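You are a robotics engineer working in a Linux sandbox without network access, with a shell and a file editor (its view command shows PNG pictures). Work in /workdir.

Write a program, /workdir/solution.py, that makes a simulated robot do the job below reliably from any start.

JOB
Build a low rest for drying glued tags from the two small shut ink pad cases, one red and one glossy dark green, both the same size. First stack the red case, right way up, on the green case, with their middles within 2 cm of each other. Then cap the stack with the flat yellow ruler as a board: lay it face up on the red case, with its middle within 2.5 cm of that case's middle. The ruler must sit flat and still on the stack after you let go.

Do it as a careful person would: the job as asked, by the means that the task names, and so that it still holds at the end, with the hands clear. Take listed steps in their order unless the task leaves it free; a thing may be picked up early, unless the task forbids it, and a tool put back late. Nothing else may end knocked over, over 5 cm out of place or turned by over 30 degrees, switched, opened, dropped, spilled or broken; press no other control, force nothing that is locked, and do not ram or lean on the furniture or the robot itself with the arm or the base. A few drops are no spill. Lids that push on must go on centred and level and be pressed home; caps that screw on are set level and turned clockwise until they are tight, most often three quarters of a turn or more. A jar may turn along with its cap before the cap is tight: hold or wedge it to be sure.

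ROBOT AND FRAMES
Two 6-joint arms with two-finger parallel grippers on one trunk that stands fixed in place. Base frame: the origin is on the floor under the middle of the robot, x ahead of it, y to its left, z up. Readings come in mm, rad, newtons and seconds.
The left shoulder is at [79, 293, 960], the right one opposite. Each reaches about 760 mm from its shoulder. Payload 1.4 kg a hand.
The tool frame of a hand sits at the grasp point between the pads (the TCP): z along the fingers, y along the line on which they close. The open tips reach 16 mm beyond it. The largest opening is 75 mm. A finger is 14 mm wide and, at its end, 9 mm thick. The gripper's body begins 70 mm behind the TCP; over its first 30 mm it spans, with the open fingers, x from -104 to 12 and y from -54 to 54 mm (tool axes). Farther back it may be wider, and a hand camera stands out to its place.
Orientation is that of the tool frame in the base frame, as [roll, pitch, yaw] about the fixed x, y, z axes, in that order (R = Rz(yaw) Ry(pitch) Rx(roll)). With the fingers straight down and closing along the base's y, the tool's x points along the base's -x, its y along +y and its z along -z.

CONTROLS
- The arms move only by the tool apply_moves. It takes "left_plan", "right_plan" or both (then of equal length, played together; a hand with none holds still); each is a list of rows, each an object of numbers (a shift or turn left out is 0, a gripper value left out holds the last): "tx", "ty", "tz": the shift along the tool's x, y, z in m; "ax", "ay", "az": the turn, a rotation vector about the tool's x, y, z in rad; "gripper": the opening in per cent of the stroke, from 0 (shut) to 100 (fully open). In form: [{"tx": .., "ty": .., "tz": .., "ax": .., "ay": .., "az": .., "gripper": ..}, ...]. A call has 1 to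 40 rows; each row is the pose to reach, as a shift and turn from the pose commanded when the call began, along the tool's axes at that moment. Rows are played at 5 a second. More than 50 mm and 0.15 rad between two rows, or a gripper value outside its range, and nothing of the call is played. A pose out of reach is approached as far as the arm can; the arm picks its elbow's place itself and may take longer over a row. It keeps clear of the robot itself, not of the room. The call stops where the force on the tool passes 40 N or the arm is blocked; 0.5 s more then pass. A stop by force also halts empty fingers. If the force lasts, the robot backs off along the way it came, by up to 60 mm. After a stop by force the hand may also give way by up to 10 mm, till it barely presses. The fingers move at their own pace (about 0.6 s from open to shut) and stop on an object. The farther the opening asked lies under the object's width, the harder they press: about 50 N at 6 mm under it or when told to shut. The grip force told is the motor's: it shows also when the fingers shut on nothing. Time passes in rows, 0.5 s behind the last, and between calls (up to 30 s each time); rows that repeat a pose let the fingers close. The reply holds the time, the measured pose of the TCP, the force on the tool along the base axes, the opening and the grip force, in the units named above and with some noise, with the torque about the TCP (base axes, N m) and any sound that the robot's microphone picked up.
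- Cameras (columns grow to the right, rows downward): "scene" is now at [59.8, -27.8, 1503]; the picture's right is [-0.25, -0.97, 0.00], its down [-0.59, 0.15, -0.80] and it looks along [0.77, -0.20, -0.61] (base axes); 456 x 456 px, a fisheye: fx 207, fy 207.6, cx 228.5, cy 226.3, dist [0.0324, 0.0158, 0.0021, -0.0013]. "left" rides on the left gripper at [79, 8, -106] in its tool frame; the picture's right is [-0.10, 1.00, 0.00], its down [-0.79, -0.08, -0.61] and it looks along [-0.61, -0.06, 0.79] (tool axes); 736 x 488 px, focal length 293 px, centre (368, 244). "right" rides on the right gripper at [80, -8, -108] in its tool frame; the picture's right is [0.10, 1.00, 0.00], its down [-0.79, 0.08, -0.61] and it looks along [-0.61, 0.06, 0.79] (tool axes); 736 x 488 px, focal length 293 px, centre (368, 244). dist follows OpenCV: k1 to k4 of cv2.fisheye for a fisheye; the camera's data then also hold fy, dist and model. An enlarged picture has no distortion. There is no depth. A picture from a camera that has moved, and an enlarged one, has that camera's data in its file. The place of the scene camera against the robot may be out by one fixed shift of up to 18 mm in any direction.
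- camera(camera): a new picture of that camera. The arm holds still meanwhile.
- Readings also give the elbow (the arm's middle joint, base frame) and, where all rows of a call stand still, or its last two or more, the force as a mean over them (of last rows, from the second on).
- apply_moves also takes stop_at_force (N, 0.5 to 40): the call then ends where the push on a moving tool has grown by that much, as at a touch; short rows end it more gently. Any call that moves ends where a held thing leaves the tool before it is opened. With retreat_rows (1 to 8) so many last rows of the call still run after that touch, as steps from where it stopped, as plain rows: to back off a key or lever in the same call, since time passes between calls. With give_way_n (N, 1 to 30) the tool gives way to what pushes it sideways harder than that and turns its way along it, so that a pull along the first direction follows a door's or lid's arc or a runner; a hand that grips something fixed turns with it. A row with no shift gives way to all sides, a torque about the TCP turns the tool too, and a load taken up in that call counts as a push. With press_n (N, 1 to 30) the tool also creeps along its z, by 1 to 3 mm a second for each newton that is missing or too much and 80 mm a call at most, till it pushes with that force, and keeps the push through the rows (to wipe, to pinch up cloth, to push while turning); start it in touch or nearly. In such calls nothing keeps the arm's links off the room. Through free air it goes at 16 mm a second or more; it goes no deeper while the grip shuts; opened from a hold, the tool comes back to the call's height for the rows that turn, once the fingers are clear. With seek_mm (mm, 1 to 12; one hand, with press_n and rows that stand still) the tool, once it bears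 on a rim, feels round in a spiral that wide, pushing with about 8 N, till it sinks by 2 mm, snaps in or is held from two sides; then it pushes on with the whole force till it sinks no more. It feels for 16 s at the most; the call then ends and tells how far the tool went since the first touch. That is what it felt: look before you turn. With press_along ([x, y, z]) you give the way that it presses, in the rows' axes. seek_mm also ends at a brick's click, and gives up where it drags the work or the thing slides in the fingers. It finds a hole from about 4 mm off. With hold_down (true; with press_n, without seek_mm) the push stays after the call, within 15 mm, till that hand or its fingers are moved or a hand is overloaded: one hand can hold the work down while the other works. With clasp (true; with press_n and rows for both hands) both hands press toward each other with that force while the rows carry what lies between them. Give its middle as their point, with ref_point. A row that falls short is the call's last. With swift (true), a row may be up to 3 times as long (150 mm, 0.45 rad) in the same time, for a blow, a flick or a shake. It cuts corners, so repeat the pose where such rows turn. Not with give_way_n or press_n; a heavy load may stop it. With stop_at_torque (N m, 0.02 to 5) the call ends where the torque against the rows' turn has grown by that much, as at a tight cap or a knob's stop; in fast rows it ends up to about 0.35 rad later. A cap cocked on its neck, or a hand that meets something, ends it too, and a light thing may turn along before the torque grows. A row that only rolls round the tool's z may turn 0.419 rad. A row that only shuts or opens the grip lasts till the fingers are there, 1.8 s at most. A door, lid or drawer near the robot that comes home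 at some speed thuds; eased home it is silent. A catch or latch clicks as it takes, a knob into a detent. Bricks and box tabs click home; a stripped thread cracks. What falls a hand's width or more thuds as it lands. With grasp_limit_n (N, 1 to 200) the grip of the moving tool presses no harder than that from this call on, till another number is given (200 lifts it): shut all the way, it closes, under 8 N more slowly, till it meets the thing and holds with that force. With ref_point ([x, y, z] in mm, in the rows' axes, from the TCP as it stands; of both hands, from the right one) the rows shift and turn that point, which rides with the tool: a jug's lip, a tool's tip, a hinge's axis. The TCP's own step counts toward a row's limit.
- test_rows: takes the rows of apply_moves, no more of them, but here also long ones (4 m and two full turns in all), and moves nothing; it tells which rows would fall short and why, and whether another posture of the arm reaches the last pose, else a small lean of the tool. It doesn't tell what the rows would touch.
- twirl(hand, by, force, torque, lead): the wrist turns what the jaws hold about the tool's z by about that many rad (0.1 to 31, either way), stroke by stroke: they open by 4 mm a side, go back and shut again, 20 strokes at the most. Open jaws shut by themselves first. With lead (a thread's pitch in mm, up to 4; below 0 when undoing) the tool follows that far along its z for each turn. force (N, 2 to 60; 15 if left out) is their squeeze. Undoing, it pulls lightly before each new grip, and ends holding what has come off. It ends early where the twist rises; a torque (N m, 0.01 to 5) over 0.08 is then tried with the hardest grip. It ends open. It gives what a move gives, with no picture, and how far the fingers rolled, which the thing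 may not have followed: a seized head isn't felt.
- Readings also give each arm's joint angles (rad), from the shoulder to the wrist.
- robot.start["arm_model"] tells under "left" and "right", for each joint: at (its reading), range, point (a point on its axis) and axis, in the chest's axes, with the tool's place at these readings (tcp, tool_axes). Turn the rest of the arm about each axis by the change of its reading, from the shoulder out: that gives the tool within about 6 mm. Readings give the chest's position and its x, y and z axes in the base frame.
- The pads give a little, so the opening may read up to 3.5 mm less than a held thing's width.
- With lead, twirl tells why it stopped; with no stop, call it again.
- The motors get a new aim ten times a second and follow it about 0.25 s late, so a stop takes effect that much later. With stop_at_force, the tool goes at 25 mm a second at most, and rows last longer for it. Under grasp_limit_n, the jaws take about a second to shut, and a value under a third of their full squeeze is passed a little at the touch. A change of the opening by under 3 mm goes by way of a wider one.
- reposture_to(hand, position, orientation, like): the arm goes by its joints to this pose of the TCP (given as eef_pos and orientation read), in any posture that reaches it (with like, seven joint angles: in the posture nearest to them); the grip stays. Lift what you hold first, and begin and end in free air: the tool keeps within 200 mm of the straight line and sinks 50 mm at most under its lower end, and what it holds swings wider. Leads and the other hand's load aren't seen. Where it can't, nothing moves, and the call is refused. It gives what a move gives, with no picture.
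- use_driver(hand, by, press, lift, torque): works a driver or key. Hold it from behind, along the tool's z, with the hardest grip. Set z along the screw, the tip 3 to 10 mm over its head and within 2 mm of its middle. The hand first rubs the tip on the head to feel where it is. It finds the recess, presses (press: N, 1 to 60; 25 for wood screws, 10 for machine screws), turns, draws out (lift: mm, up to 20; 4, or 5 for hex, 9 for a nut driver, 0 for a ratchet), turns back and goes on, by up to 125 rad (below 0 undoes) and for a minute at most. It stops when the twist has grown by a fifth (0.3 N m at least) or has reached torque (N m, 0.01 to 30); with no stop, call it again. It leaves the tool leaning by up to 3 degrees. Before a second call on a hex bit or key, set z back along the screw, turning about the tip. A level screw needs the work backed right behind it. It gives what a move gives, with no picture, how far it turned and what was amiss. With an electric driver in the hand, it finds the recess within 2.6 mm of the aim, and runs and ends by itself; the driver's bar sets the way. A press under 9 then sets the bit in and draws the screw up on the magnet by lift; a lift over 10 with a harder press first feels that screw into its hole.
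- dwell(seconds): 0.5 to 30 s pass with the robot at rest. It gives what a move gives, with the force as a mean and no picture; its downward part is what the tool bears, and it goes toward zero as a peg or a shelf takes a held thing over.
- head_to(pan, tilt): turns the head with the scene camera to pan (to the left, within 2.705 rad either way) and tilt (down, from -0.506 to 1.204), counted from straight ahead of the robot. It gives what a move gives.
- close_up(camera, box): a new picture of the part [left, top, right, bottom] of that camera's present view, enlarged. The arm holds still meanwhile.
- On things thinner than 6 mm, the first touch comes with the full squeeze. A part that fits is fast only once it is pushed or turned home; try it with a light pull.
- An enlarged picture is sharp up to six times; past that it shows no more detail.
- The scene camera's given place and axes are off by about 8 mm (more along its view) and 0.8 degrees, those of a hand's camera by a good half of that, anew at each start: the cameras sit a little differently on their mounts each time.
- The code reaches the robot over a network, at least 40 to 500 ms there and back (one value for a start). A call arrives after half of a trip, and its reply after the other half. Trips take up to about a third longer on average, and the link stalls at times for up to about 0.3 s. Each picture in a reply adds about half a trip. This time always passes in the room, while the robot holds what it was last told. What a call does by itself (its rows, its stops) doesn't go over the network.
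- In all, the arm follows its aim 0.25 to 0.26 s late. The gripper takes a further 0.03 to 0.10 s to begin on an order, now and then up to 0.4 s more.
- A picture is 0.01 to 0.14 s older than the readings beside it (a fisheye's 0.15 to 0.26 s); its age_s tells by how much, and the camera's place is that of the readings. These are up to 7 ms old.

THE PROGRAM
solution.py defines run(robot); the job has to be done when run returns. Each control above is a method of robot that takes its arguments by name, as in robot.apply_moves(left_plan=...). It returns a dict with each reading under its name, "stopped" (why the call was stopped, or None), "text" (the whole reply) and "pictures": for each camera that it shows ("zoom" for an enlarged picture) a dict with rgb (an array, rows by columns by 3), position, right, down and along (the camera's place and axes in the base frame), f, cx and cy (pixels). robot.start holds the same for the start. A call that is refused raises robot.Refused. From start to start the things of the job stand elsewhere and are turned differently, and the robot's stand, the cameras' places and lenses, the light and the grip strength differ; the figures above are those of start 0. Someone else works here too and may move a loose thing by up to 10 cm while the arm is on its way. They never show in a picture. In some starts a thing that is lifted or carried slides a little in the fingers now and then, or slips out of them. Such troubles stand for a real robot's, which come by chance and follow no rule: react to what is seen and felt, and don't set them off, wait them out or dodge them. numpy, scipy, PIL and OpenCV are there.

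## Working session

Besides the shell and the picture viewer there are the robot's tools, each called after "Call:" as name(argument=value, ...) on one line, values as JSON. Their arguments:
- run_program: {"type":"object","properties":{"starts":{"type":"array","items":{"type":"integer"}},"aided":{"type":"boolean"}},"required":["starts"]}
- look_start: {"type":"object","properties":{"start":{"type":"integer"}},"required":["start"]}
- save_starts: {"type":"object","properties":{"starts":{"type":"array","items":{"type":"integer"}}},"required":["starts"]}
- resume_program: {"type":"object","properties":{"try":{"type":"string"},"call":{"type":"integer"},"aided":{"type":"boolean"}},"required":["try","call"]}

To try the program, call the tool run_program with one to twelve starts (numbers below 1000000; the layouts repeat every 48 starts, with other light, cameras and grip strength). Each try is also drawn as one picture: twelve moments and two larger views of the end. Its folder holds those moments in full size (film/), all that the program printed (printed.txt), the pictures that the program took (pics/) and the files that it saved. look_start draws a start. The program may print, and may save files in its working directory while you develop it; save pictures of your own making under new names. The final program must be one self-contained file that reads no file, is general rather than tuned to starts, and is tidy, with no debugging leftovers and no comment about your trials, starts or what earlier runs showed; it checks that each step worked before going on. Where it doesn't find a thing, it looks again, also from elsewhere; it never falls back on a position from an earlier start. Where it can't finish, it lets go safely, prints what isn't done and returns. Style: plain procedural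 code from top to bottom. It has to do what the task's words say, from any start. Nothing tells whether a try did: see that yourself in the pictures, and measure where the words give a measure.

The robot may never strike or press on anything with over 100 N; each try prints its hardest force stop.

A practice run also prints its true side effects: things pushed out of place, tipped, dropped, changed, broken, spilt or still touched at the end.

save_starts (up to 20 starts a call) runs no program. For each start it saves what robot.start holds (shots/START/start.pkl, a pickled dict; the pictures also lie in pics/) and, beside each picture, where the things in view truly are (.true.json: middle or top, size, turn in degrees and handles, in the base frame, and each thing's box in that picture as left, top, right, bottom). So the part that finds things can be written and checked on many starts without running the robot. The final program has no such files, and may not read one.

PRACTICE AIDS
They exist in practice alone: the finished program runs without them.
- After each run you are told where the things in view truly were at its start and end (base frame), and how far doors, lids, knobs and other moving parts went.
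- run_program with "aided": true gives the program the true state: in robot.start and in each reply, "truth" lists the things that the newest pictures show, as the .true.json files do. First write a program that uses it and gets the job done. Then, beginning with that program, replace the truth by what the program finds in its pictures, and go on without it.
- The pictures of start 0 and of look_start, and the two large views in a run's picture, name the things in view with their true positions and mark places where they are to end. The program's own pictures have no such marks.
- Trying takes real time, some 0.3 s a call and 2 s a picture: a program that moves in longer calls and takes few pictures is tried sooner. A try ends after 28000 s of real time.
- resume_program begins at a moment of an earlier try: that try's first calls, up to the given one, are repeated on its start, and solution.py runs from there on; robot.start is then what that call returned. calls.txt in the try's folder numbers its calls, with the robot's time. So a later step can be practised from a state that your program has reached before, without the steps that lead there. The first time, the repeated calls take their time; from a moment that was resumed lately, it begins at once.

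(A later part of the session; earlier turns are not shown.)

Call:
run_program(starts=[700,703,709,713,717,722,726,731,735,740,744,749])

```text
start 700: the program ran to its end; ended at 179 s after 119 calls; force stops 0; side effects: none; picture: runs/049_start700/film.png
truly, at the start (base frame, mm): ink pad middle [427.0, -74.0, 768.0], turned -75.0 degrees; ink pad middle [650.0, -87.0, 768.0], turned 65.0 degrees; ruler middle [353.0, 142.0, 761.0], turned 171.0 degrees; red ink pad lid middle [425.0, -74.0, 778.0], turned to -0.0 degrees (shut 0.0, open 150.0); card scrap middle [375.0, 325.0, 760.0], turned -31.0 degrees; black card strip middle [493.0, 246.0, 760.0]; patterned paper strip middle [566.0, 210.0, 761.0]; gift tag middle [265.0, 435.0, 760.0], turned 53.0 degrees; green ink pad lid middle [652.0, -88.0, 778.0], turned to -0.0 degrees (shut 0.0, open 150.0); corner rounder lever middle [481.0, 474.0, 809.0], turned to -0.0 degrees (shut 0.0, open 16.0); gift tag middle [205.0, 488.0, 760.0], turned 40.0 degrees; journal card middle [350.0, 506.0, 760.0], turned -49.0 degrees; corner rounder middle [470.0, 463.0, 783.0], turned -45.0 degrees; corner rounder punch middle [488.0, 481.0, 791.0], slid to -0.0 (shut 0.0, open 7.0); white chenille tie middle [619.0, 358.0, 777.0]
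truly, at the end (base frame, mm): ink pad middle [655.0, -92.0, 788.0], turned -153.0 degrees; ink pad middle [650.0, -86.0, 768.0], turned 65.0 degrees; ruler middle [654.0, -90.0, 801.0], turned -169.0 degrees; journal card middle [286.0, 576.0, 760.0], turned -40.0 degrees; journal card middle [212.0, 636.0, 760.0], turned -52.0 degrees; gift tag middle [205.0, 488.0, 760.0], turned 40.0 degrees; journal card middle [350.0, 506.0, 760.0], turned -49.0 degrees; gift tag middle [265.0, 435.0, 760.0], turned 53.0 degrees; rubber stamp middle [378.0, 647.0, 773.0], turned -50.0 degrees; rubber stamp middle [431.0, 594.0, 773.0], turned -41.0 degrees; pencil middle [329.0, 774.0, 764.0], turned 47.0 degrees; pencil middle [297.0, 792.0, 764.0], turned 43.0 degrees; corner rounder lever middle [481.0, 474.0, 809.0], turned to -0.0 degrees (shut 0.0, open 16.0); corner rounder middle [470.0, 463.0, 783.0], turned -45.0 degrees; card scrap middle [375.0, 325.0, 760.0], turned -31.0 degrees; embosser lever middle [613.0, 606.0, 834.0], turned to -0.0 degrees (shut 0.0, open 28.0)
truly, parts that move: red ink pad lid turns from 0 (shut) to 150 (open) degrees: -0 at the start, -0 to -0 on the way, -0 at the end; green ink pad lid turns from 0 (shut) to 150 (open) degrees: -0 at the start, -0 to -0 on the way, -0 at the end; corner rounder lever turns from 0 (shut) to 16 (open) degrees: -0 at the start, -0 to -0 on the way, -0 at the end; corner rounder punch slides from 0 (shut) to 7 (open) mm: -0 at the start, -0 to -0 on the way, -0 at the end; embosser lever turns from 0 (shut) to 28 (open) degrees: -0 at the start, -0 to -0 on the way, -0 at the end; upper embosser die slides from 0 (shut) to 8 (open) mm: -0 at the start, -0 to -0 on the way, -0 at the end; punch pliers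 handle turns from 0 (shut) to 19 (open) degrees: -0 at the start, -0 to -0 on the way, -0 at the end
The red case lies on the green one, and the ruler on top.

start 703: the program ran to its end; ended at 156 s after 116 calls; force stops 0; side effects: none; picture: runs/049_start703/film.png
truly, at the start (base frame, mm): ink pad middle [435.0, -105.0, 768.0], turned -144.0 degrees; ink pad middle [634.0, -112.0, 768.0], turned 162.0 degrees; ruler middle [342.0, 147.0, 761.0], turned 63.0 degrees; black card strip middle [493.0, 246.0, 760.0]; card scrap middle [375.0, 325.0, 760.0], turned -31.0 degrees; red ink pad lid middle [434.0, -104.0, 778.0], turned to -0.0 degrees (shut 0.0, open 150.0); patterned paper strip middle [566.0, 210.0, 761.0]; gift tag middle [265.0, 435.0, 760.0], turned 53.0 degrees; white chenille tie middle [593.0, 348.0, 763.0]; corner rounder lever middle [481.0, 474.0, 809.0], turned to -0.0 degrees (shut 0.0, open 16.0); white chenille tie middle [619.0, 358.0, 777.0]; corner rounder middle [470.0, 463.0, 783.0], turned -45.0 degrees; finished flipbook cover middle [633.0, 358.0, 772.0], turned to -0.0 degrees (shut 0.0, open 160.0); finished flipbook middle [642.0, 352.0, 768.0], turned -45.0 degrees; journal card middle [350.0, 506.0, 760.0], turned -49.0 degrees; finished flipbook flap middle [659.0, 346.0, 770.0], turned to -0.0 degrees (shut -8.0, open 150.0)
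truly, at the end (base frame, mm): ink pad middle [634.0, -109.0, 788.0], turned -144.0 degrees; ink pad middle [634.0, -112.0, 768.0], turned 162.0 degrees; ruler middle [637.0, -110.0, 801.0], turned 42.0 degrees; journal card middle [286.0, 576.0, 760.0], turned -40.0 degrees; journal card middle [212.0, 636.0, 760.0], turned -52.0 degrees; gift tag middle [205.0, 488.0, 760.0], turned 40.0 degrees; gift tag middle [156.0, 552.0, 760.0], turned 57.0 degrees; journal card middle [350.0, 506.0, 760.0], turned -49.0 degrees; gift tag middle [265.0, 435.0, 760.0], turned 53.0 degrees; rubber stamp middle [378.0, 647.0, 773.0], turned -50.0 degrees; rubber stamp middle [431.0, 594.0, 773.0], turned -41.0 degrees; corner rounder lever middle [481.0, 474.0, 809.0], turned to -0.0 degrees (shut 0.0, open 16.0); pencil middle [329.0, 774.0, 764.0], turned 47.0 degrees; pencil middle [297.0, 792.0, 764.0], turned 43.0 degrees; corner rounder middle [470.0, 463.0, 783.0], turned -45.0 degrees; card scrap middle [375.0, 325.0, 760.0], turned -31.0 degrees
truly, parts that move: red ink pad lid turns from 0 (shut) to 150 (open) degrees: -0 at the start, -0 to -0 on the way, -0 at the end; corner rounder lever turns from 0 (shut) to 16 (open) degrees: -0 at the start, -0 to -0 on the way, -0 at the end; finished flipbook cover turns from 0 (shut) to 160 (open) degrees: -0 at the start, -0 to -0 on the way, -0 at the end; finished flipbook flap turns from -8 (shut) to 150 (open) degrees: -0 at the start, -0 to -0 on the way, -0 at the end; green ink pad lid turns from 0 (shut) to 150 (open) degrees: -0 at the start, -0 to -0 on the way, -0 at the end; embosser lever turns from 0 (shut) to 28 (open) degrees: -0 at the start, -0 to -0 on the way, -0 at the end; upper embosser die slides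 from 0 (shut) to 8 (open) mm: -0 at the start, -0 to -0 on the way, -0 at the end; punch pliers handle turns from 0 (shut) to 19 (open) degrees: -0 at the start, -0 to -0 on the way, -0 at the end
The red case lies on the green one, and the ruler on top.

start 709: the program ran to its end; ended at 142 s after 108 calls; force stops 0; side effects: none; picture: runs/049_start709/film.png
truly, at the start (base frame, mm): ink pad middle [566.0, -84.0, 768.0], turned 37.0 degrees; ink pad middle [653.0, -165.0, 768.0], turned -57.0 degrees; ruler middle [496.0, 127.0, 761.0], turned 119.0 degrees; card scrap middle [410.0, 361.0, 760.0], turned -31.0 degrees; red ink pad lid middle [568.0, -86.0, 778.0], turned to -0.0 degrees (shut 0.0, open 150.0); black card strip middle [529.0, 282.0, 760.0]; patterned paper strip middle [601.0, 245.0, 761.0]; gift tag middle [301.0, 470.0, 760.0], turned 53.0 degrees; green ink pad lid middle [651.0, -166.0, 778.0], turned to -0.0 degrees (shut 0.0, open 150.0)
truly, at the end (base frame, mm): ink pad middle [656.0, -165.0, 788.0], turned 23.0 degrees; ink pad middle [653.0, -165.0, 768.0], turned -57.0 degrees; ruler middle [656.0, -168.0, 801.0], turned 142.0 degrees; gift tag middle [240.0, 523.0, 760.0], turned 40.0 degrees; gift tag middle [191.0, 587.0, 760.0], turned 57.0 degrees; journal card middle [322.0, 612.0, 760.0], turned -40.0 degrees; gift tag middle [301.0, 470.0, 760.0], turned 53.0 degrees; journal card middle [247.0, 672.0, 760.0], turned -52.0 degrees; journal card middle [385.0, 541.0, 760.0], turned -49.0 degrees; rubber stamp middle [414.0, 682.0, 773.0], turned -50.0 degrees; rubber stamp middle [467.0, 629.0, 773.0], turned -41.0 degrees; corner rounder lever middle [517.0, 510.0, 809.0], turned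 to -0.0 degrees (shut 0.0, open 16.0); card scrap middle [410.0, 361.0, 760.0], turned -31.0 degrees; corner rounder middle [506.0, 499.0, 783.0], turned -45.0 degrees; pencil middle [364.0, 810.0, 764.0], turned 47.0 degrees; pencil middle [332.0, 827.0, 764.0], turned 43.0 degrees
truly, parts that move: red ink pad lid turns from 0 (shut) to 150 (open) degrees: -0 at the start, -0 to -0 on the way, -0 at the end; green ink pad lid turns from 0 (shut) to 150 (open) degrees: -0 at the start, -0 to -0 on the way, -0 at the end; corner rounder lever turns from 0 (shut) to 16 (open) degrees: -0 at the start, -0 to -0 on the way, -0 at the end; embosser lever turns from 0 (shut) to 28 (open) degrees: -0 at the start, -0 to -0 on the way, -0 at the end; punch pliers handle turns from 0 (shut) to 19 (open) degrees: -0 at the start, -0 to -0 on the way, -0 at the end; finished flipbook cover turns from 0 (shut) to 160 (open) degrees: -0 at the start, -0 to -0 on the way, -0 at the end; white flipbook page turns from 0 (shut) to 125 (open) degrees: -0 at the start, -0 to -0 on the way, -0 at the end; finished flipbook flap turns from -8 (shut) to 150 (open) degrees: -0 at the start, -0 to -0 on the way, -0 at the end
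The red case lies on the green one, and the ruler on top.

start 713: the program ran to its end; ended at 153 s after 116 calls; force stops 0; side effects: none; picture: runs/049_start713/film.png
truly, at the start (base frame, mm): ink pad middle [520.0, -11.0, 768.0], turned 42.0 degrees; ink pad middle [711.0, 4.0, 768.0], turned -45.0 degrees; ruler middle [409.0, 234.0, 761.0], turned -161.0 degrees; red ink pad lid middle [522.0, -13.0, 778.0], turned to -0.0 degrees (shut 0.0, open 150.0); card scrap middle [410.0, 431.0, 760.0], turned -31.0 degrees; black card strip middle [529.0, 352.0, 760.0]; patterned paper strip middle [601.0, 316.0, 761.0]; gift tag middle [300.0, 541.0, 760.0], turned 53.0 degrees; white chenille tie middle [628.0, 454.0, 763.0]; corner rounder lever middle [516.0, 580.0, 809.0], turned to -0.0 degrees (shut 0.0, open 16.0)
truly, at the end (base frame, mm): ink pad middle [716.0, 2.0, 788.0], turned -27.0 degrees; ink pad middle [711.0, 4.0, 768.0], turned -45.0 degrees; ruler middle [716.0, 4.0, 801.0], turned -156.0 degrees; gift tag middle [240.0, 594.0, 760.0], turned 40.0 degrees; gift tag middle [300.0, 541.0, 760.0], turned 53.0 degrees; gift tag middle [191.0, 658.0, 760.0], turned 57.0 degrees; journal card middle [321.0, 682.0, 760.0], turned -40.0 degrees; journal card middle [385.0, 612.0, 760.0], turned -49.0 degrees; journal card middle [247.0, 743.0, 760.0], turned -52.0 degrees; card scrap middle [410.0, 431.0, 760.0], turned -31.0 degrees; corner rounder lever middle [516.0, 580.0, 809.0], turned to -0.0 degrees (shut 0.0, open 16.0); rubber stamp middle [413.0, 753.0, 773.0], turned -50.0 degrees; rubber stamp middle [466.0, 700.0, 773.0], turned -41.0 degrees; corner rounder middle [505.0, 569.0, 783.0], turned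 -45.0 degrees; pencil middle [364.0, 880.0, 764.0], turned 47.0 degrees; pencil middle [332.0, 898.0, 764.0], turned 43.0 degrees
truly, parts that move: red ink pad lid turns from 0 (shut) to 150 (open) degrees: -0 at the start, -0 to -0 on the way, -0 at the end; corner rounder lever turns from 0 (shut) to 16 (open) degrees: -0 at the start, -0 to -0 on the way, -0 at the end; green ink pad lid turns from 0 (shut) to 150 (open) degrees: -0 at the start, -0 to -0 on the way, -0 at the end; punch pliers handle turns from 0 (shut) to 19 (open) degrees: -0 at the start, -0 to -0 on the way, -0 at the end; closure flap turns from 0 (shut) to 178 (open) degrees: 163 at the start, 163 to 163 on the way, 163 at the end; black flipbook cover turns from 0 (shut) to 178 (open) degrees: -0 at the start, -0 to -0 on the way, -0 at the end; corner rounder punch slides from 0 (shut) to 7 (open) mm: -0 at the start, -0 to -0 on the way, -0 at the end
The red case lies on the green one, and the ruler on top.

start 717: the program ran to its end; ended at 250 s after 203 calls; force stops 0; side effects: none; picture: runs/049_start717/film.png
truly, at the start (base frame, mm): ink pad middle [470.0, 32.0, 768.0], turned -135.0 degrees; ink pad middle [605.0, -119.0, 768.0], turned 18.0 degrees; ruler middle [475.0, 164.0, 761.0], turned 132.0 degrees; red ink pad lid middle [469.0, 33.0, 778.0], turned to -0.0 degrees (shut 0.0, open 150.0); green ink pad lid middle [606.0, -121.0, 778.0], turned to -0.0 degrees (shut 0.0, open 150.0); black card strip middle [529.0, 352.0, 760.0]; card scrap middle [410.0, 431.0, 760.0], turned -31.0 degrees; patterned paper strip middle [601.0, 316.0, 761.0]
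truly, at the end (base frame, mm): ink pad middle [607.0, -119.0, 788.0], turned -136.0 degrees; ink pad middle [605.0, -119.0, 768.0], turned 18.0 degrees; ruler middle [607.0, -119.0, 801.0], turned 139.0 degrees; gift tag middle [240.0, 594.0, 760.0], turned 40.0 degrees; gift tag middle [301.0, 541.0, 760.0], turned 53.0 degrees; gift tag middle [191.0, 658.0, 760.0], turned 57.0 degrees; journal card middle [322.0, 682.0, 760.0], turned -40.0 degrees; journal card middle [385.0, 612.0, 760.0], turned -49.0 degrees; journal card middle [247.0, 742.0, 760.0], turned -52.0 degrees; card scrap middle [410.0, 431.0, 760.0], turned -31.0 degrees; corner rounder lever middle [517.0, 580.0, 809.0], turned to -0.0 degrees (shut 0.0, open 16.0); rubber stamp middle [414.0, 753.0, 773.0], turned -50.0 degrees; rubber stamp middle [467.0, 700.0, 773.0], turned -41.0 degrees; corner rounder middle [506.0, 569.0, 783.0], turned -45.0 degrees; pencil middle [364.0, 880.0, 764.0], turned 47.0 degrees
truly, parts that move: red ink pad lid turns from 0 (shut) to 150 (open) degrees: -0 at the start, -0 to 21.6 on the way, -0 at the end; green ink pad lid turns from 0 (shut) to 150 (open) degrees: -0 at the start, -0 to -0 on the way, -0 at the end; corner rounder lever turns from 0 (shut) to 16 (open) degrees: -0 at the start, -0 to -0 on the way, -0 at the end; corner rounder punch slides from 0 (shut) to 7 (open) mm: -0 at the start, -0 to -0 on the way, -0 at the end; finished flipbook cover turns from 0 (shut) to 160 (open) degrees: -0 at the start, -0 to -0 on the way, -0 at the end; punch pliers handle turns from 0 (shut) to 19 (open) degrees: -0 at the start, -0 to -0 on the way, -0 at the end; finished flipbook flap turns from -8 (shut) to 150 (open) degrees: -0 at the start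, -0 to -0 on the way, -0 at the end; closure flap turns from 0 (shut) to 178 (open) degrees: 163 at the start, 163 to 163 on the way, 163 at the end
The red case doesn't sit well in the fingers; laying it down for a new grip.
The red case doesn't sit well in the fingers; laying it down for a new grip.
The red case lies on the green one, and the ruler on top.

start 722: the program ran to its end; ended at 132 s after 117 calls; force stops 0; side effects: none; picture: runs/049_start722/film.png
truly, at the start (base frame, mm): ink pad middle [486.0, 15.0, 768.0], turned 61.0 degrees; ink pad middle [535.0, -89.0, 768.0], turned -162.0 degrees; ruler middle [340.0, 103.0, 761.0], turned 65.0 degrees; green ink pad lid middle [534.0, -87.0, 778.0], turned to -0.0 degrees (shut 0.0, open 150.0); black card strip middle [458.0, 282.0, 760.0]; red ink pad lid middle [488.0, 14.0, 778.0], turned to -0.0 degrees (shut 0.0, open 150.0); patterned paper strip middle [531.0, 245.0, 761.0]; card scrap middle [339.0, 361.0, 760.0], turned -31.0 degrees; white chenille tie middle [557.0, 383.0, 763.0]; white chenille tie middle [584.0, 393.0, 777.0]; finished flipbook cover middle [597.0, 394.0, 772.0], turned to -0.0 degrees (shut 0.0, open 160.0); corner rounder lever middle [446.0, 510.0, 809.0], turned to -0.0 degrees (shut 0.0, open 16.0); finished flipbook middle [607.0, 387.0, 768.0], turned -45.0 degrees; finished flipbook flap middle [624.0, 381.0, 770.0], turned to -0.0 degrees (shut -8.0, open 150.0); corner rounder middle [435.0, 499.0, 783.0], turned -45.0 degrees; white chenille tie middle [642.0, 405.0, 771.0]
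truly, at the end (base frame, mm): ink pad middle [535.0, -90.0, 788.0], turned 58.0 degrees; ink pad middle [535.0, -89.0, 768.0], turned -162.0 degrees; ruler middle [536.0, -91.0, 801.0], turned 63.0 degrees; journal card middle [251.0, 612.0, 760.0], turned -40.0 degrees; gift tag middle [170.0, 523.0, 760.0], turned 40.0 degrees; journal card middle [315.0, 541.0, 760.0], turned -49.0 degrees; gift tag middle [230.0, 470.0, 760.0], turned 53.0 degrees; rubber stamp middle [343.0, 682.0, 773.0], turned -50.0 degrees; rubber stamp middle [396.0, 629.0, 773.0], turned -41.0 degrees; corner rounder lever middle [446.0, 510.0, 809.0], turned to -0.0 degrees (shut 0.0, open 16.0); corner rounder middle [435.0, 499.0, 783.0], turned -45.0 degrees; card scrap middle [339.0, 361.0, 760.0], turned -31.0 degrees; pencil middle [293.0, 810.0, 764.0], turned 47.0 degrees; black card strip middle [458.0, 282.0, 760.0]; upper embosser die middle [595.0, 659.0, 789.0], slid to -0.0 (shut 0.0, open 8.0); paper tape roll middle [477.0, 831.0, 767.0], turned -45.0 degrees
truly, parts that move: green ink pad lid turns from 0 (shut) to 150 (open) degrees: -0 at the start, -0 to -0 on the way, -0 at the end; red ink pad lid turns from 0 (shut) to 150 (open) degrees: -0 at the start, -0 to -0 on the way, -0 at the end; finished flipbook cover turns from 0 (shut) to 160 (open) degrees: -0 at the start, -0 to -0 on the way, -0 at the end; corner rounder lever turns from 0 (shut) to 16 (open) degrees: -0 at the start, -0 to -0 on the way, -0 at the end; finished flipbook flap turns from -8 (shut) to 150 (open) degrees: -0 at the start, -0 to -0 on the way, -0 at the end; upper embosser die slides from 0 (shut) to 8 (open) mm: -0 at the start, -0 to -0 on the way, -0 at the end; corner rounder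 punch slides from 0 (shut) to 7 (open) mm: -0 at the start, -0 to -0 on the way, -0 at the end; punch pliers handle turns from 0 (shut) to 19 (open) degrees: -0 at the start, -0 to -0 on the way, -0 at the end
The red case lies on the green one, and the ruler on top.

start 726: the program ran to its end; ended at 148 s after 125 calls; force stops 0; side effects: none; picture: runs/049_start726/film.png
truly, at the start (base frame, mm): ink pad middle [519.0, -175.0, 768.0], turned 124.0 degrees; ink pad middle [620.0, -112.0, 768.0], turned 91.0 degrees; ruler middle [422.0, 71.0, 761.0], turned 54.0 degrees; red ink pad lid middle [521.0, -174.0, 778.0], turned to -0.0 degrees (shut 0.0, open 150.0); black card strip middle [493.0, 246.0, 760.0]; card scrap middle [375.0, 325.0, 760.0], turned -31.0 degrees; patterned paper strip middle [566.0, 210.0, 761.0]; green ink pad lid middle [622.0, -112.0, 778.0], turned to -0.0 degrees (shut 0.0, open 150.0); gift tag middle [265.0, 435.0, 760.0], turned 53.0 degrees; white chenille tie middle [593.0, 348.0, 763.0]; corner rounder lever middle [481.0, 474.0, 809.0], turned to -0.0 degrees (shut 0.0, open 16.0); white chenille tie middle [619.0, 358.0, 777.0]; corner rounder middle [470.0, 463.0, 783.0], turned -45.0 degrees
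truly, at the end (base frame, mm): ink pad middle [625.0, -112.0, 788.0], turned -174.0 degrees; ink pad middle [620.0, -112.0, 768.0], turned 91.0 degrees; ruler middle [622.0, -113.0, 801.0], turned 42.0 degrees; journal card middle [286.0, 576.0, 760.0], turned -40.0 degrees; journal card middle [212.0, 636.0, 760.0], turned -52.0 degrees; gift tag middle [156.0, 552.0, 760.0], turned 57.0 degrees; gift tag middle [205.0, 488.0, 760.0], turned 40.0 degrees; journal card middle [350.0, 506.0, 760.0], turned -49.0 degrees; gift tag middle [265.0, 435.0, 760.0], turned 53.0 degrees; rubber stamp middle [378.0, 647.0, 773.0], turned -50.0 degrees; rubber stamp middle [431.0, 594.0, 773.0], turned -41.0 degrees; corner rounder lever middle [481.0, 474.0, 809.0], turned to -0.0 degrees (shut 0.0, open 16.0); pencil middle [329.0, 774.0, 764.0], turned 47.0 degrees; pencil middle [297.0, 792.0, 764.0], turned 43.0 degrees; corner rounder middle [470.0, 463.0, 783.0], turned -45.0 degrees; card scrap middle [375.0, 325.0, 760.0], turned -31.0 degrees
truly, parts that move: red ink pad lid turns from 0 (shut) to 150 (open) degrees: -0 at the start, -0 to -0 on the way, -0 at the end; green ink pad lid turns from 0 (shut) to 150 (open) degrees: -0 at the start, -0 to -0 on the way, -0 at the end; corner rounder lever turns from 0 (shut) to 16 (open) degrees: -0 at the start, -0 to -0 on the way, -0 at the end; upper embosser die slides from 0 (shut) to 8 (open) mm: -0 at the start, -0 to -0 on the way, -0 at the end; punch pliers handle turns from 0 (shut) to 19 (open) degrees: -0 at the start, -0 to -0 on the way, -0 at the end; corner rounder punch slides from 0 (shut) to 7 (open) mm: -0 at the start, -0 to -0 on the way, -0 at the end
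The red case lies on the green one, and the ruler on top.

start 731: the program ran to its end; ended at 172 s after 122 calls; force stops 0; side effects: none; picture: runs/049_start731/film.png
truly, at the start (base frame, mm): ink pad middle [422.0, -22.0, 768.0], turned 87.0 degrees; ink pad middle [652.0, -114.0, 768.0], turned 137.0 degrees; ruler middle [363.0, 187.0, 761.0], turned -87.0 degrees; red ink pad lid middle [424.0, -22.0, 778.0], turned to -0.0 degrees (shut 0.0, open 150.0); card scrap middle [410.0, 361.0, 760.0], turned -31.0 degrees; black card strip middle [529.0, 282.0, 760.0]; patterned paper strip middle [601.0, 245.0, 761.0]; gift tag middle [300.0, 470.0, 760.0], turned 53.0 degrees; green ink pad lid middle [653.0, -113.0, 778.0], turned to -0.0 degrees (shut 0.0, open 150.0); gift tag middle [240.0, 523.0, 760.0], turned 40.0 degrees
truly, at the end (base frame, mm): ink pad middle [654.0, -113.0, 788.0], turned 28.0 degrees; ink pad middle [652.0, -114.0, 768.0], turned 137.0 degrees; ruler middle [656.0, -115.0, 801.0], turned -157.0 degrees; gift tag middle [240.0, 523.0, 760.0], turned 40.0 degrees; gift tag middle [191.0, 587.0, 760.0], turned 57.0 degrees; journal card middle [321.0, 612.0, 760.0], turned -40.0 degrees; gift tag middle [300.0, 470.0, 760.0], turned 53.0 degrees; journal card middle [247.0, 672.0, 760.0], turned -52.0 degrees; journal card middle [385.0, 541.0, 760.0], turned -49.0 degrees; rubber stamp middle [413.0, 683.0, 773.0], turned -50.0 degrees; rubber stamp middle [466.0, 630.0, 773.0], turned -41.0 degrees; corner rounder lever middle [516.0, 510.0, 809.0], turned to -0.0 degrees (shut 0.0, open 16.0); card scrap middle [410.0, 361.0, 760.0], turned -31.0 degrees; corner rounder middle [505.0, 499.0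, 783.0], turned -45.0 degrees; pencil middle [364.0, 810.0, 764.0], turned 47.0 degrees; pencil middle [332.0, 827.0, 764.0], turned 43.0 degrees
truly, parts that move: red ink pad lid turns from 0 (shut) to 150 (open) degrees: -0 at the start, -0 to -0 on the way, -0 at the end; green ink pad lid turns from 0 (shut) to 150 (open) degrees: -0 at the start, -0 to -0 on the way, -0 at the end; corner rounder lever turns from 0 (shut) to 16 (open) degrees: -0 at the start, -0 to -0 on the way, -0 at the end; embosser lever turns from 0 (shut) to 28 (open) degrees: -0 at the start, -0 to -0 on the way, -0 at the end; punch pliers handle turns from 0 (shut) to 19 (open) degrees: -0 at the start, -0 to -0 on the way, -0 at the end; corner rounder punch slides from 0 (shut) to 7 (open) mm: -0 at the start, -0 to -0 on the way, -0 at the end
The red case lies on the green one, and the ruler on top.

start 735: the program ran to its end; ended at 202 s after 149 calls; force stops 0; side effects: none; picture: runs/049_start735/film.png
truly, at the start (base frame, mm): ink pad middle [583.0, -20.0, 768.0], turned 40.0 degrees; ink pad middle [671.0, 43.0, 768.0], turned 179.0 degrees; ruler middle [382.0, 203.0, 761.0], turned 128.0 degrees; card scrap middle [445.0, 396.0, 760.0], turned -31.0 degrees; gift tag middle [336.0, 506.0, 760.0], turned 53.0 degrees; red ink pad lid middle [584.0, -21.0, 778.0], turned to -0.0 degrees (shut 0.0, open 150.0)
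truly, at the end (base frame, mm): ink pad middle [674.0, 46.0, 788.0], turned 29.0 degrees; ink pad middle [671.0, 43.0, 768.0], turned 179.0 degrees; ruler middle [675.0, 47.0, 801.0], turned 155.0 degrees; gift tag middle [226.0, 622.0, 760.0], turned 57.0 degrees; gift tag middle [276.0, 559.0, 760.0], turned 40.0 degrees; journal card middle [283.0, 707.0, 760.0], turned -52.0 degrees; gift tag middle [336.0, 506.0, 760.0], turned 53.0 degrees; journal card middle [357.0, 647.0, 760.0], turned -40.0 degrees; journal card middle [420.0, 576.0, 760.0], turned -49.0 degrees; rubber stamp middle [449.0, 718.0, 773.0], turned -50.0 degrees; rubber stamp middle [502.0, 665.0, 773.0], turned -41.0 degrees; corner rounder lever middle [552.0, 545.0, 809.0], turned to -0.0 degrees (shut 0.0, open 16.0); card scrap middle [445.0, 396.0, 760.0], turned -31.0 degrees; pencil middle [367.0, 863.0, 764.0], turned 43.0 degrees; pencil middle [399.0, 845.0, 764.0], turned 47.0 degrees; corner rounder middle [541.0, 534.0, 783.0], turned -45.0 degrees
truly, parts that move: red ink pad lid turns from 0 (shut) to 150 (open) degrees: -0 at the start, -0 to -0 on the way, -0 at the end; corner rounder lever turns from 0 (shut) to 16 (open) degrees: -0 at the start, -0 to -0 on the way, -0 at the end; green ink pad lid turns from 0 (shut) to 150 (open) degrees: -0 at the start, -0 to -0 on the way, -0 at the end; corner rounder punch slides from 0 (shut) to 7 (open) mm: -0 at the start, -0 to -0 on the way, -0 at the end; punch pliers handle turns from 0 (shut) to 19 (open) degrees: -0 at the start, -0 to -0 on the way, -0 at the end; finished flipbook cover turns from 0 (shut) to 160 (open) degrees: -0 at the start, -0 to -0 on the way, -0 at the end; closure flap turns from 0 (shut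) to 178 (open) degrees: 163 at the start, 163 to 163 on the way, 163 at the end; finished flipbook flap turns from -8 (shut) to 150 (open) degrees: -0 at the start, -0 to -0 on the way, -0 at the end
Lost hold of the ruler.
The red case lies on the green one, and the ruler on top.

start 740: the program ran to its end; ended at 185 s after 120 calls; force stops 0; side effects: none; picture: runs/049_start740/film.png
truly, at the start (base frame, mm): ink pad middle [382.0, -31.0, 768.0], turned 179.0 degrees; ink pad middle [629.0, -177.0, 768.0], turned -9.0 degrees; ruler middle [471.0, 106.0, 761.0], turned 122.0 degrees; red ink pad lid middle [382.0, -29.0, 778.0], turned to -0.0 degrees (shut 0.0, open 150.0); green ink pad lid middle [629.0, -179.0, 778.0], turned to -0.0 degrees (shut 0.0, open 150.0); card scrap middle [375.0, 325.0, 760.0], turned -31.0 degrees; black card strip middle [493.0, 246.0, 760.0]; patterned paper strip middle [566.0, 210.0, 761.0]; gift tag middle [265.0, 435.0, 760.0], turned 53.0 degrees
truly, at the end (base frame, mm): ink pad middle [632.0, -176.0, 788.0], turned -179.0 degrees; ink pad middle [629.0, -177.0, 768.0], turned -9.0 degrees; ruler middle [633.0, -180.0, 801.0], turned 142.0 degrees; journal card middle [212.0, 636.0, 760.0], turned -52.0 degrees; journal card middle [286.0, 576.0, 760.0], turned -40.0 degrees; gift tag middle [205.0, 488.0, 760.0], turned 40.0 degrees; gift tag middle [265.0, 435.0, 760.0], turned 53.0 degrees; journal card middle [350.0, 506.0, 760.0], turned -49.0 degrees; rubber stamp middle [378.0, 647.0, 773.0], turned -50.0 degrees; rubber stamp middle [431.0, 594.0, 773.0], turned -41.0 degrees; pencil middle [329.0, 774.0, 764.0], turned 47.0 degrees; pencil middle [297.0, 792.0,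 764.0], turned 43.0 degrees; corner rounder lever middle [481.0, 474.0, 809.0], turned to -0.0 degrees (shut 0.0, open 16.0); corner rounder middle [470.0, 463.0, 783.0], turned -45.0 degrees; card scrap middle [375.0, 325.0, 760.0], turned -31.0 degrees; paper tape roll middle [513.0, 795.0, 767.0], turned -45.0 degrees
truly, parts that move: red ink pad lid turns from 0 (shut) to 150 (open) degrees: -0 at the start, -0 to -0 on the way, -0 at the end; green ink pad lid turns from 0 (shut) to 150 (open) degrees: -0 at the start, -0 to -0 on the way, -0 at the end; corner rounder lever turns from 0 (shut) to 16 (open) degrees: -0 at the start, -0 to -0 on the way, -0 at the end; embosser lever turns from 0 (shut) to 28 (open) degrees: -0 at the start, -0 to -0 on the way, -0 at the end; punch pliers handle turns from 0 (shut) to 19 (open) degrees: -0 at the start, -0 to -0 on the way, -0 at the end; finished flipbook cover turns from 0 (shut) to 160 (open) degrees: -0 at the start, -0 to -0 on the way, -0 at the end; finished flipbook flap turns from -8 (shut) to 150 (open) degrees: -0 at the start, -0 to -0 on the way, -0 at the end; closure flap turns from 0 (shut) to 178 (open) degrees: 163 at the start, 163 to 163 on the way, 163 at the end
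The red case lies on the green one, and the ruler on top.

start 744: the program ran to its end; ended at 220 s after 147 calls; force stops 0; side effects: none; picture: runs/049_start744/film.png
truly, at the start (base frame, mm): ink pad middle [548.0, -33.0, 768.0], turned 11.0 degrees; ink pad middle [670.0, 49.0, 768.0], turned -62.0 degrees; ruler middle [412.0, 125.0, 761.0], turned 59.0 degrees; red ink pad lid middle [548.0, -35.0, 778.0], turned to -0.0 degrees (shut 0.0, open 150.0); card scrap middle [445.0, 396.0, 760.0], turned -31.0 degrees; green ink pad lid middle [668.0, 48.0, 778.0], turned to -0.0 degrees (shut 0.0, open 150.0); black card strip middle [564.0, 317.0, 760.0]; gift tag middle [336.0, 506.0, 760.0], turned 53.0 degrees
truly, at the end (base frame, mm): ink pad middle [674.0, 47.0, 788.0], turned -21.0 degrees; ink pad middle [670.0, 49.0, 768.0], turned -62.0 degrees; ruler middle [661.0, 37.0, 801.0], turned 29.0 degrees; gift tag middle [276.0, 559.0, 760.0], turned 40.0 degrees; gift tag middle [226.0, 622.0, 760.0], turned 57.0 degrees; gift tag middle [336.0, 506.0, 760.0], turned 53.0 degrees; journal card middle [357.0, 647.0, 760.0], turned -40.0 degrees; journal card middle [283.0, 707.0, 760.0], turned -52.0 degrees; journal card middle [421.0, 576.0, 760.0], turned -49.0 degrees; rubber stamp middle [449.0, 718.0, 773.0], turned -50.0 degrees; card scrap middle [445.0, 396.0, 760.0], turned -31.0 degrees; rubber stamp middle [502.0, 665.0, 773.0], turned -41.0 degrees; corner rounder lever middle [552.0, 545.0, 809.0], turned to -0.0 degrees (shut 0.0, open 16.0); corner rounder middle [541.0, 534.0, 783.0], turned -45.0 degrees; pencil middle [368.0, 863.0, 764.0], turned 43.0 degrees
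truly, parts that move: red ink pad lid turns from 0 (shut) to 150 (open) degrees: -0 at the start, -0 to -0 on the way, -0 at the end; green ink pad lid turns from 0 (shut) to 150 (open) degrees: -0 at the start, -0 to -0 on the way, -0 at the end; corner rounder lever turns from 0 (shut) to 16 (open) degrees: -0 at the start, -0 to -0 on the way, -0 at the end; punch pliers handle turns from 0 (shut) to 19 (open) degrees: -0 at the start, -0 to -0 on the way, -0 at the end; closure flap turns from 0 (shut) to 178 (open) degrees: 163 at the start, 163 to 163 on the way, 163 at the end; finished flipbook flap turns from -8 (shut) to 150 (open) degrees: -0 at the start, -0 to -0 on the way, -0 at the end; finished flipbook cover turns from 0 (shut) to 160 (open) degrees: -0 at the start, -0 to -0 on the way, -0 at the end; black flipbook cover turns from 0 (shut) to 178 (open) degrees: -0 at the start, -0 to -0 on the way, -0 at the end
Lost hold of the ruler.
The red case lies on the green one, and the ruler on top.

start 749: the program ran to its end; ended at 221 s after 166 calls; force stops 0; side effects: none; picture: runs/049_start749/film.png
truly, at the start (base frame, mm): ink pad middle [657.0, 47.0, 768.0], turned 166.0 degrees; ink pad middle [641.0, -163.0, 768.0], turned -150.0 degrees; ruler middle [503.0, 88.0, 761.0], turned -115.0 degrees; card scrap middle [481.0, 361.0, 760.0], turned -31.0 degrees; green ink pad lid middle [640.0, -162.0, 778.0], turned to -0.0 degrees (shut 0.0, open 150.0); black card strip middle [599.0, 282.0, 760.0]; red ink pad lid middle [657.0, 49.0, 778.0], turned to -0.0 degrees (shut 0.0, open 150.0); gift tag middle [371.0, 470.0, 760.0], turned 53.0 degrees; patterned paper strip middle [672.0, 245.0, 761.0]
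truly, at the end (base frame, mm): ink pad middle [646.0, -161.0, 788.0], turned 175.0 degrees; ink pad middle [641.0, -163.0, 768.0], turned -150.0 degrees; ruler middle [647.0, -163.0, 801.0], turned -160.0 degrees; gift tag middle [262.0, 587.0, 760.0], turned 57.0 degrees; gift tag middle [311.0, 523.0, 760.0], turned 40.0 degrees; journal card middle [318.0, 672.0, 760.0], turned -52.0 degrees; journal card middle [392.0, 612.0, 760.0], turned -40.0 degrees; gift tag middle [371.0, 470.0, 760.0], turned 53.0 degrees; journal card middle [456.0, 541.0, 760.0], turned -49.0 degrees; rubber stamp middle [484.0, 682.0, 773.0], turned -50.0 degrees; pencil middle [403.0, 827.0, 764.0], turned 43.0 degrees; rubber stamp middle [537.0, 629.0, 773.0], turned -41.0 degrees; pencil middle [435.0, 810.0, 764.0], turned 47.0 degrees; corner rounder lever middle [587.0, 510.0, 809.0], turned to -0.0 degrees (shut 0.0, open 16.0); card scrap middle [481.0, 361.0, 760.0], turned -31.0 degrees; corner rounder middle [576.0, 499.0, 783.0], turned -45.0 degrees
truly, parts that move: green ink pad lid turns from 0 (shut) to 150 (open) degrees: -0 at the start, -0 to -0 on the way, -0 at the end; red ink pad lid turns from 0 (shut) to 150 (open) degrees: -0 at the start, -0 to -0 on the way, -0 at the end; corner rounder lever turns from 0 (shut) to 16 (open) degrees: -0 at the start, -0 to -0 on the way, -0 at the end; corner rounder punch slides from 0 (shut) to 7 (open) mm: -0 at the start, -0 to -0 on the way, -0 at the end; punch pliers handle turns from 0 (shut) to 19 (open) degrees: -0 at the start, -0 to -0 on the way, -0 at the end; finished flipbook cover turns from 0 (shut) to 160 (open) degrees: -0 at the start, -0 to -0 on the way, -0 at the end; finished flipbook flap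 turns from -8 (shut) to 150 (open) degrees: -0 at the start, -0 to -0 on the way, -0 at the end; closure flap turns from 0 (shut) to 178 (open) degrees: 163 at the start, 163 to 163 on the way, 163 at the end
The red case lies on the green one, and the ruler on top.
```

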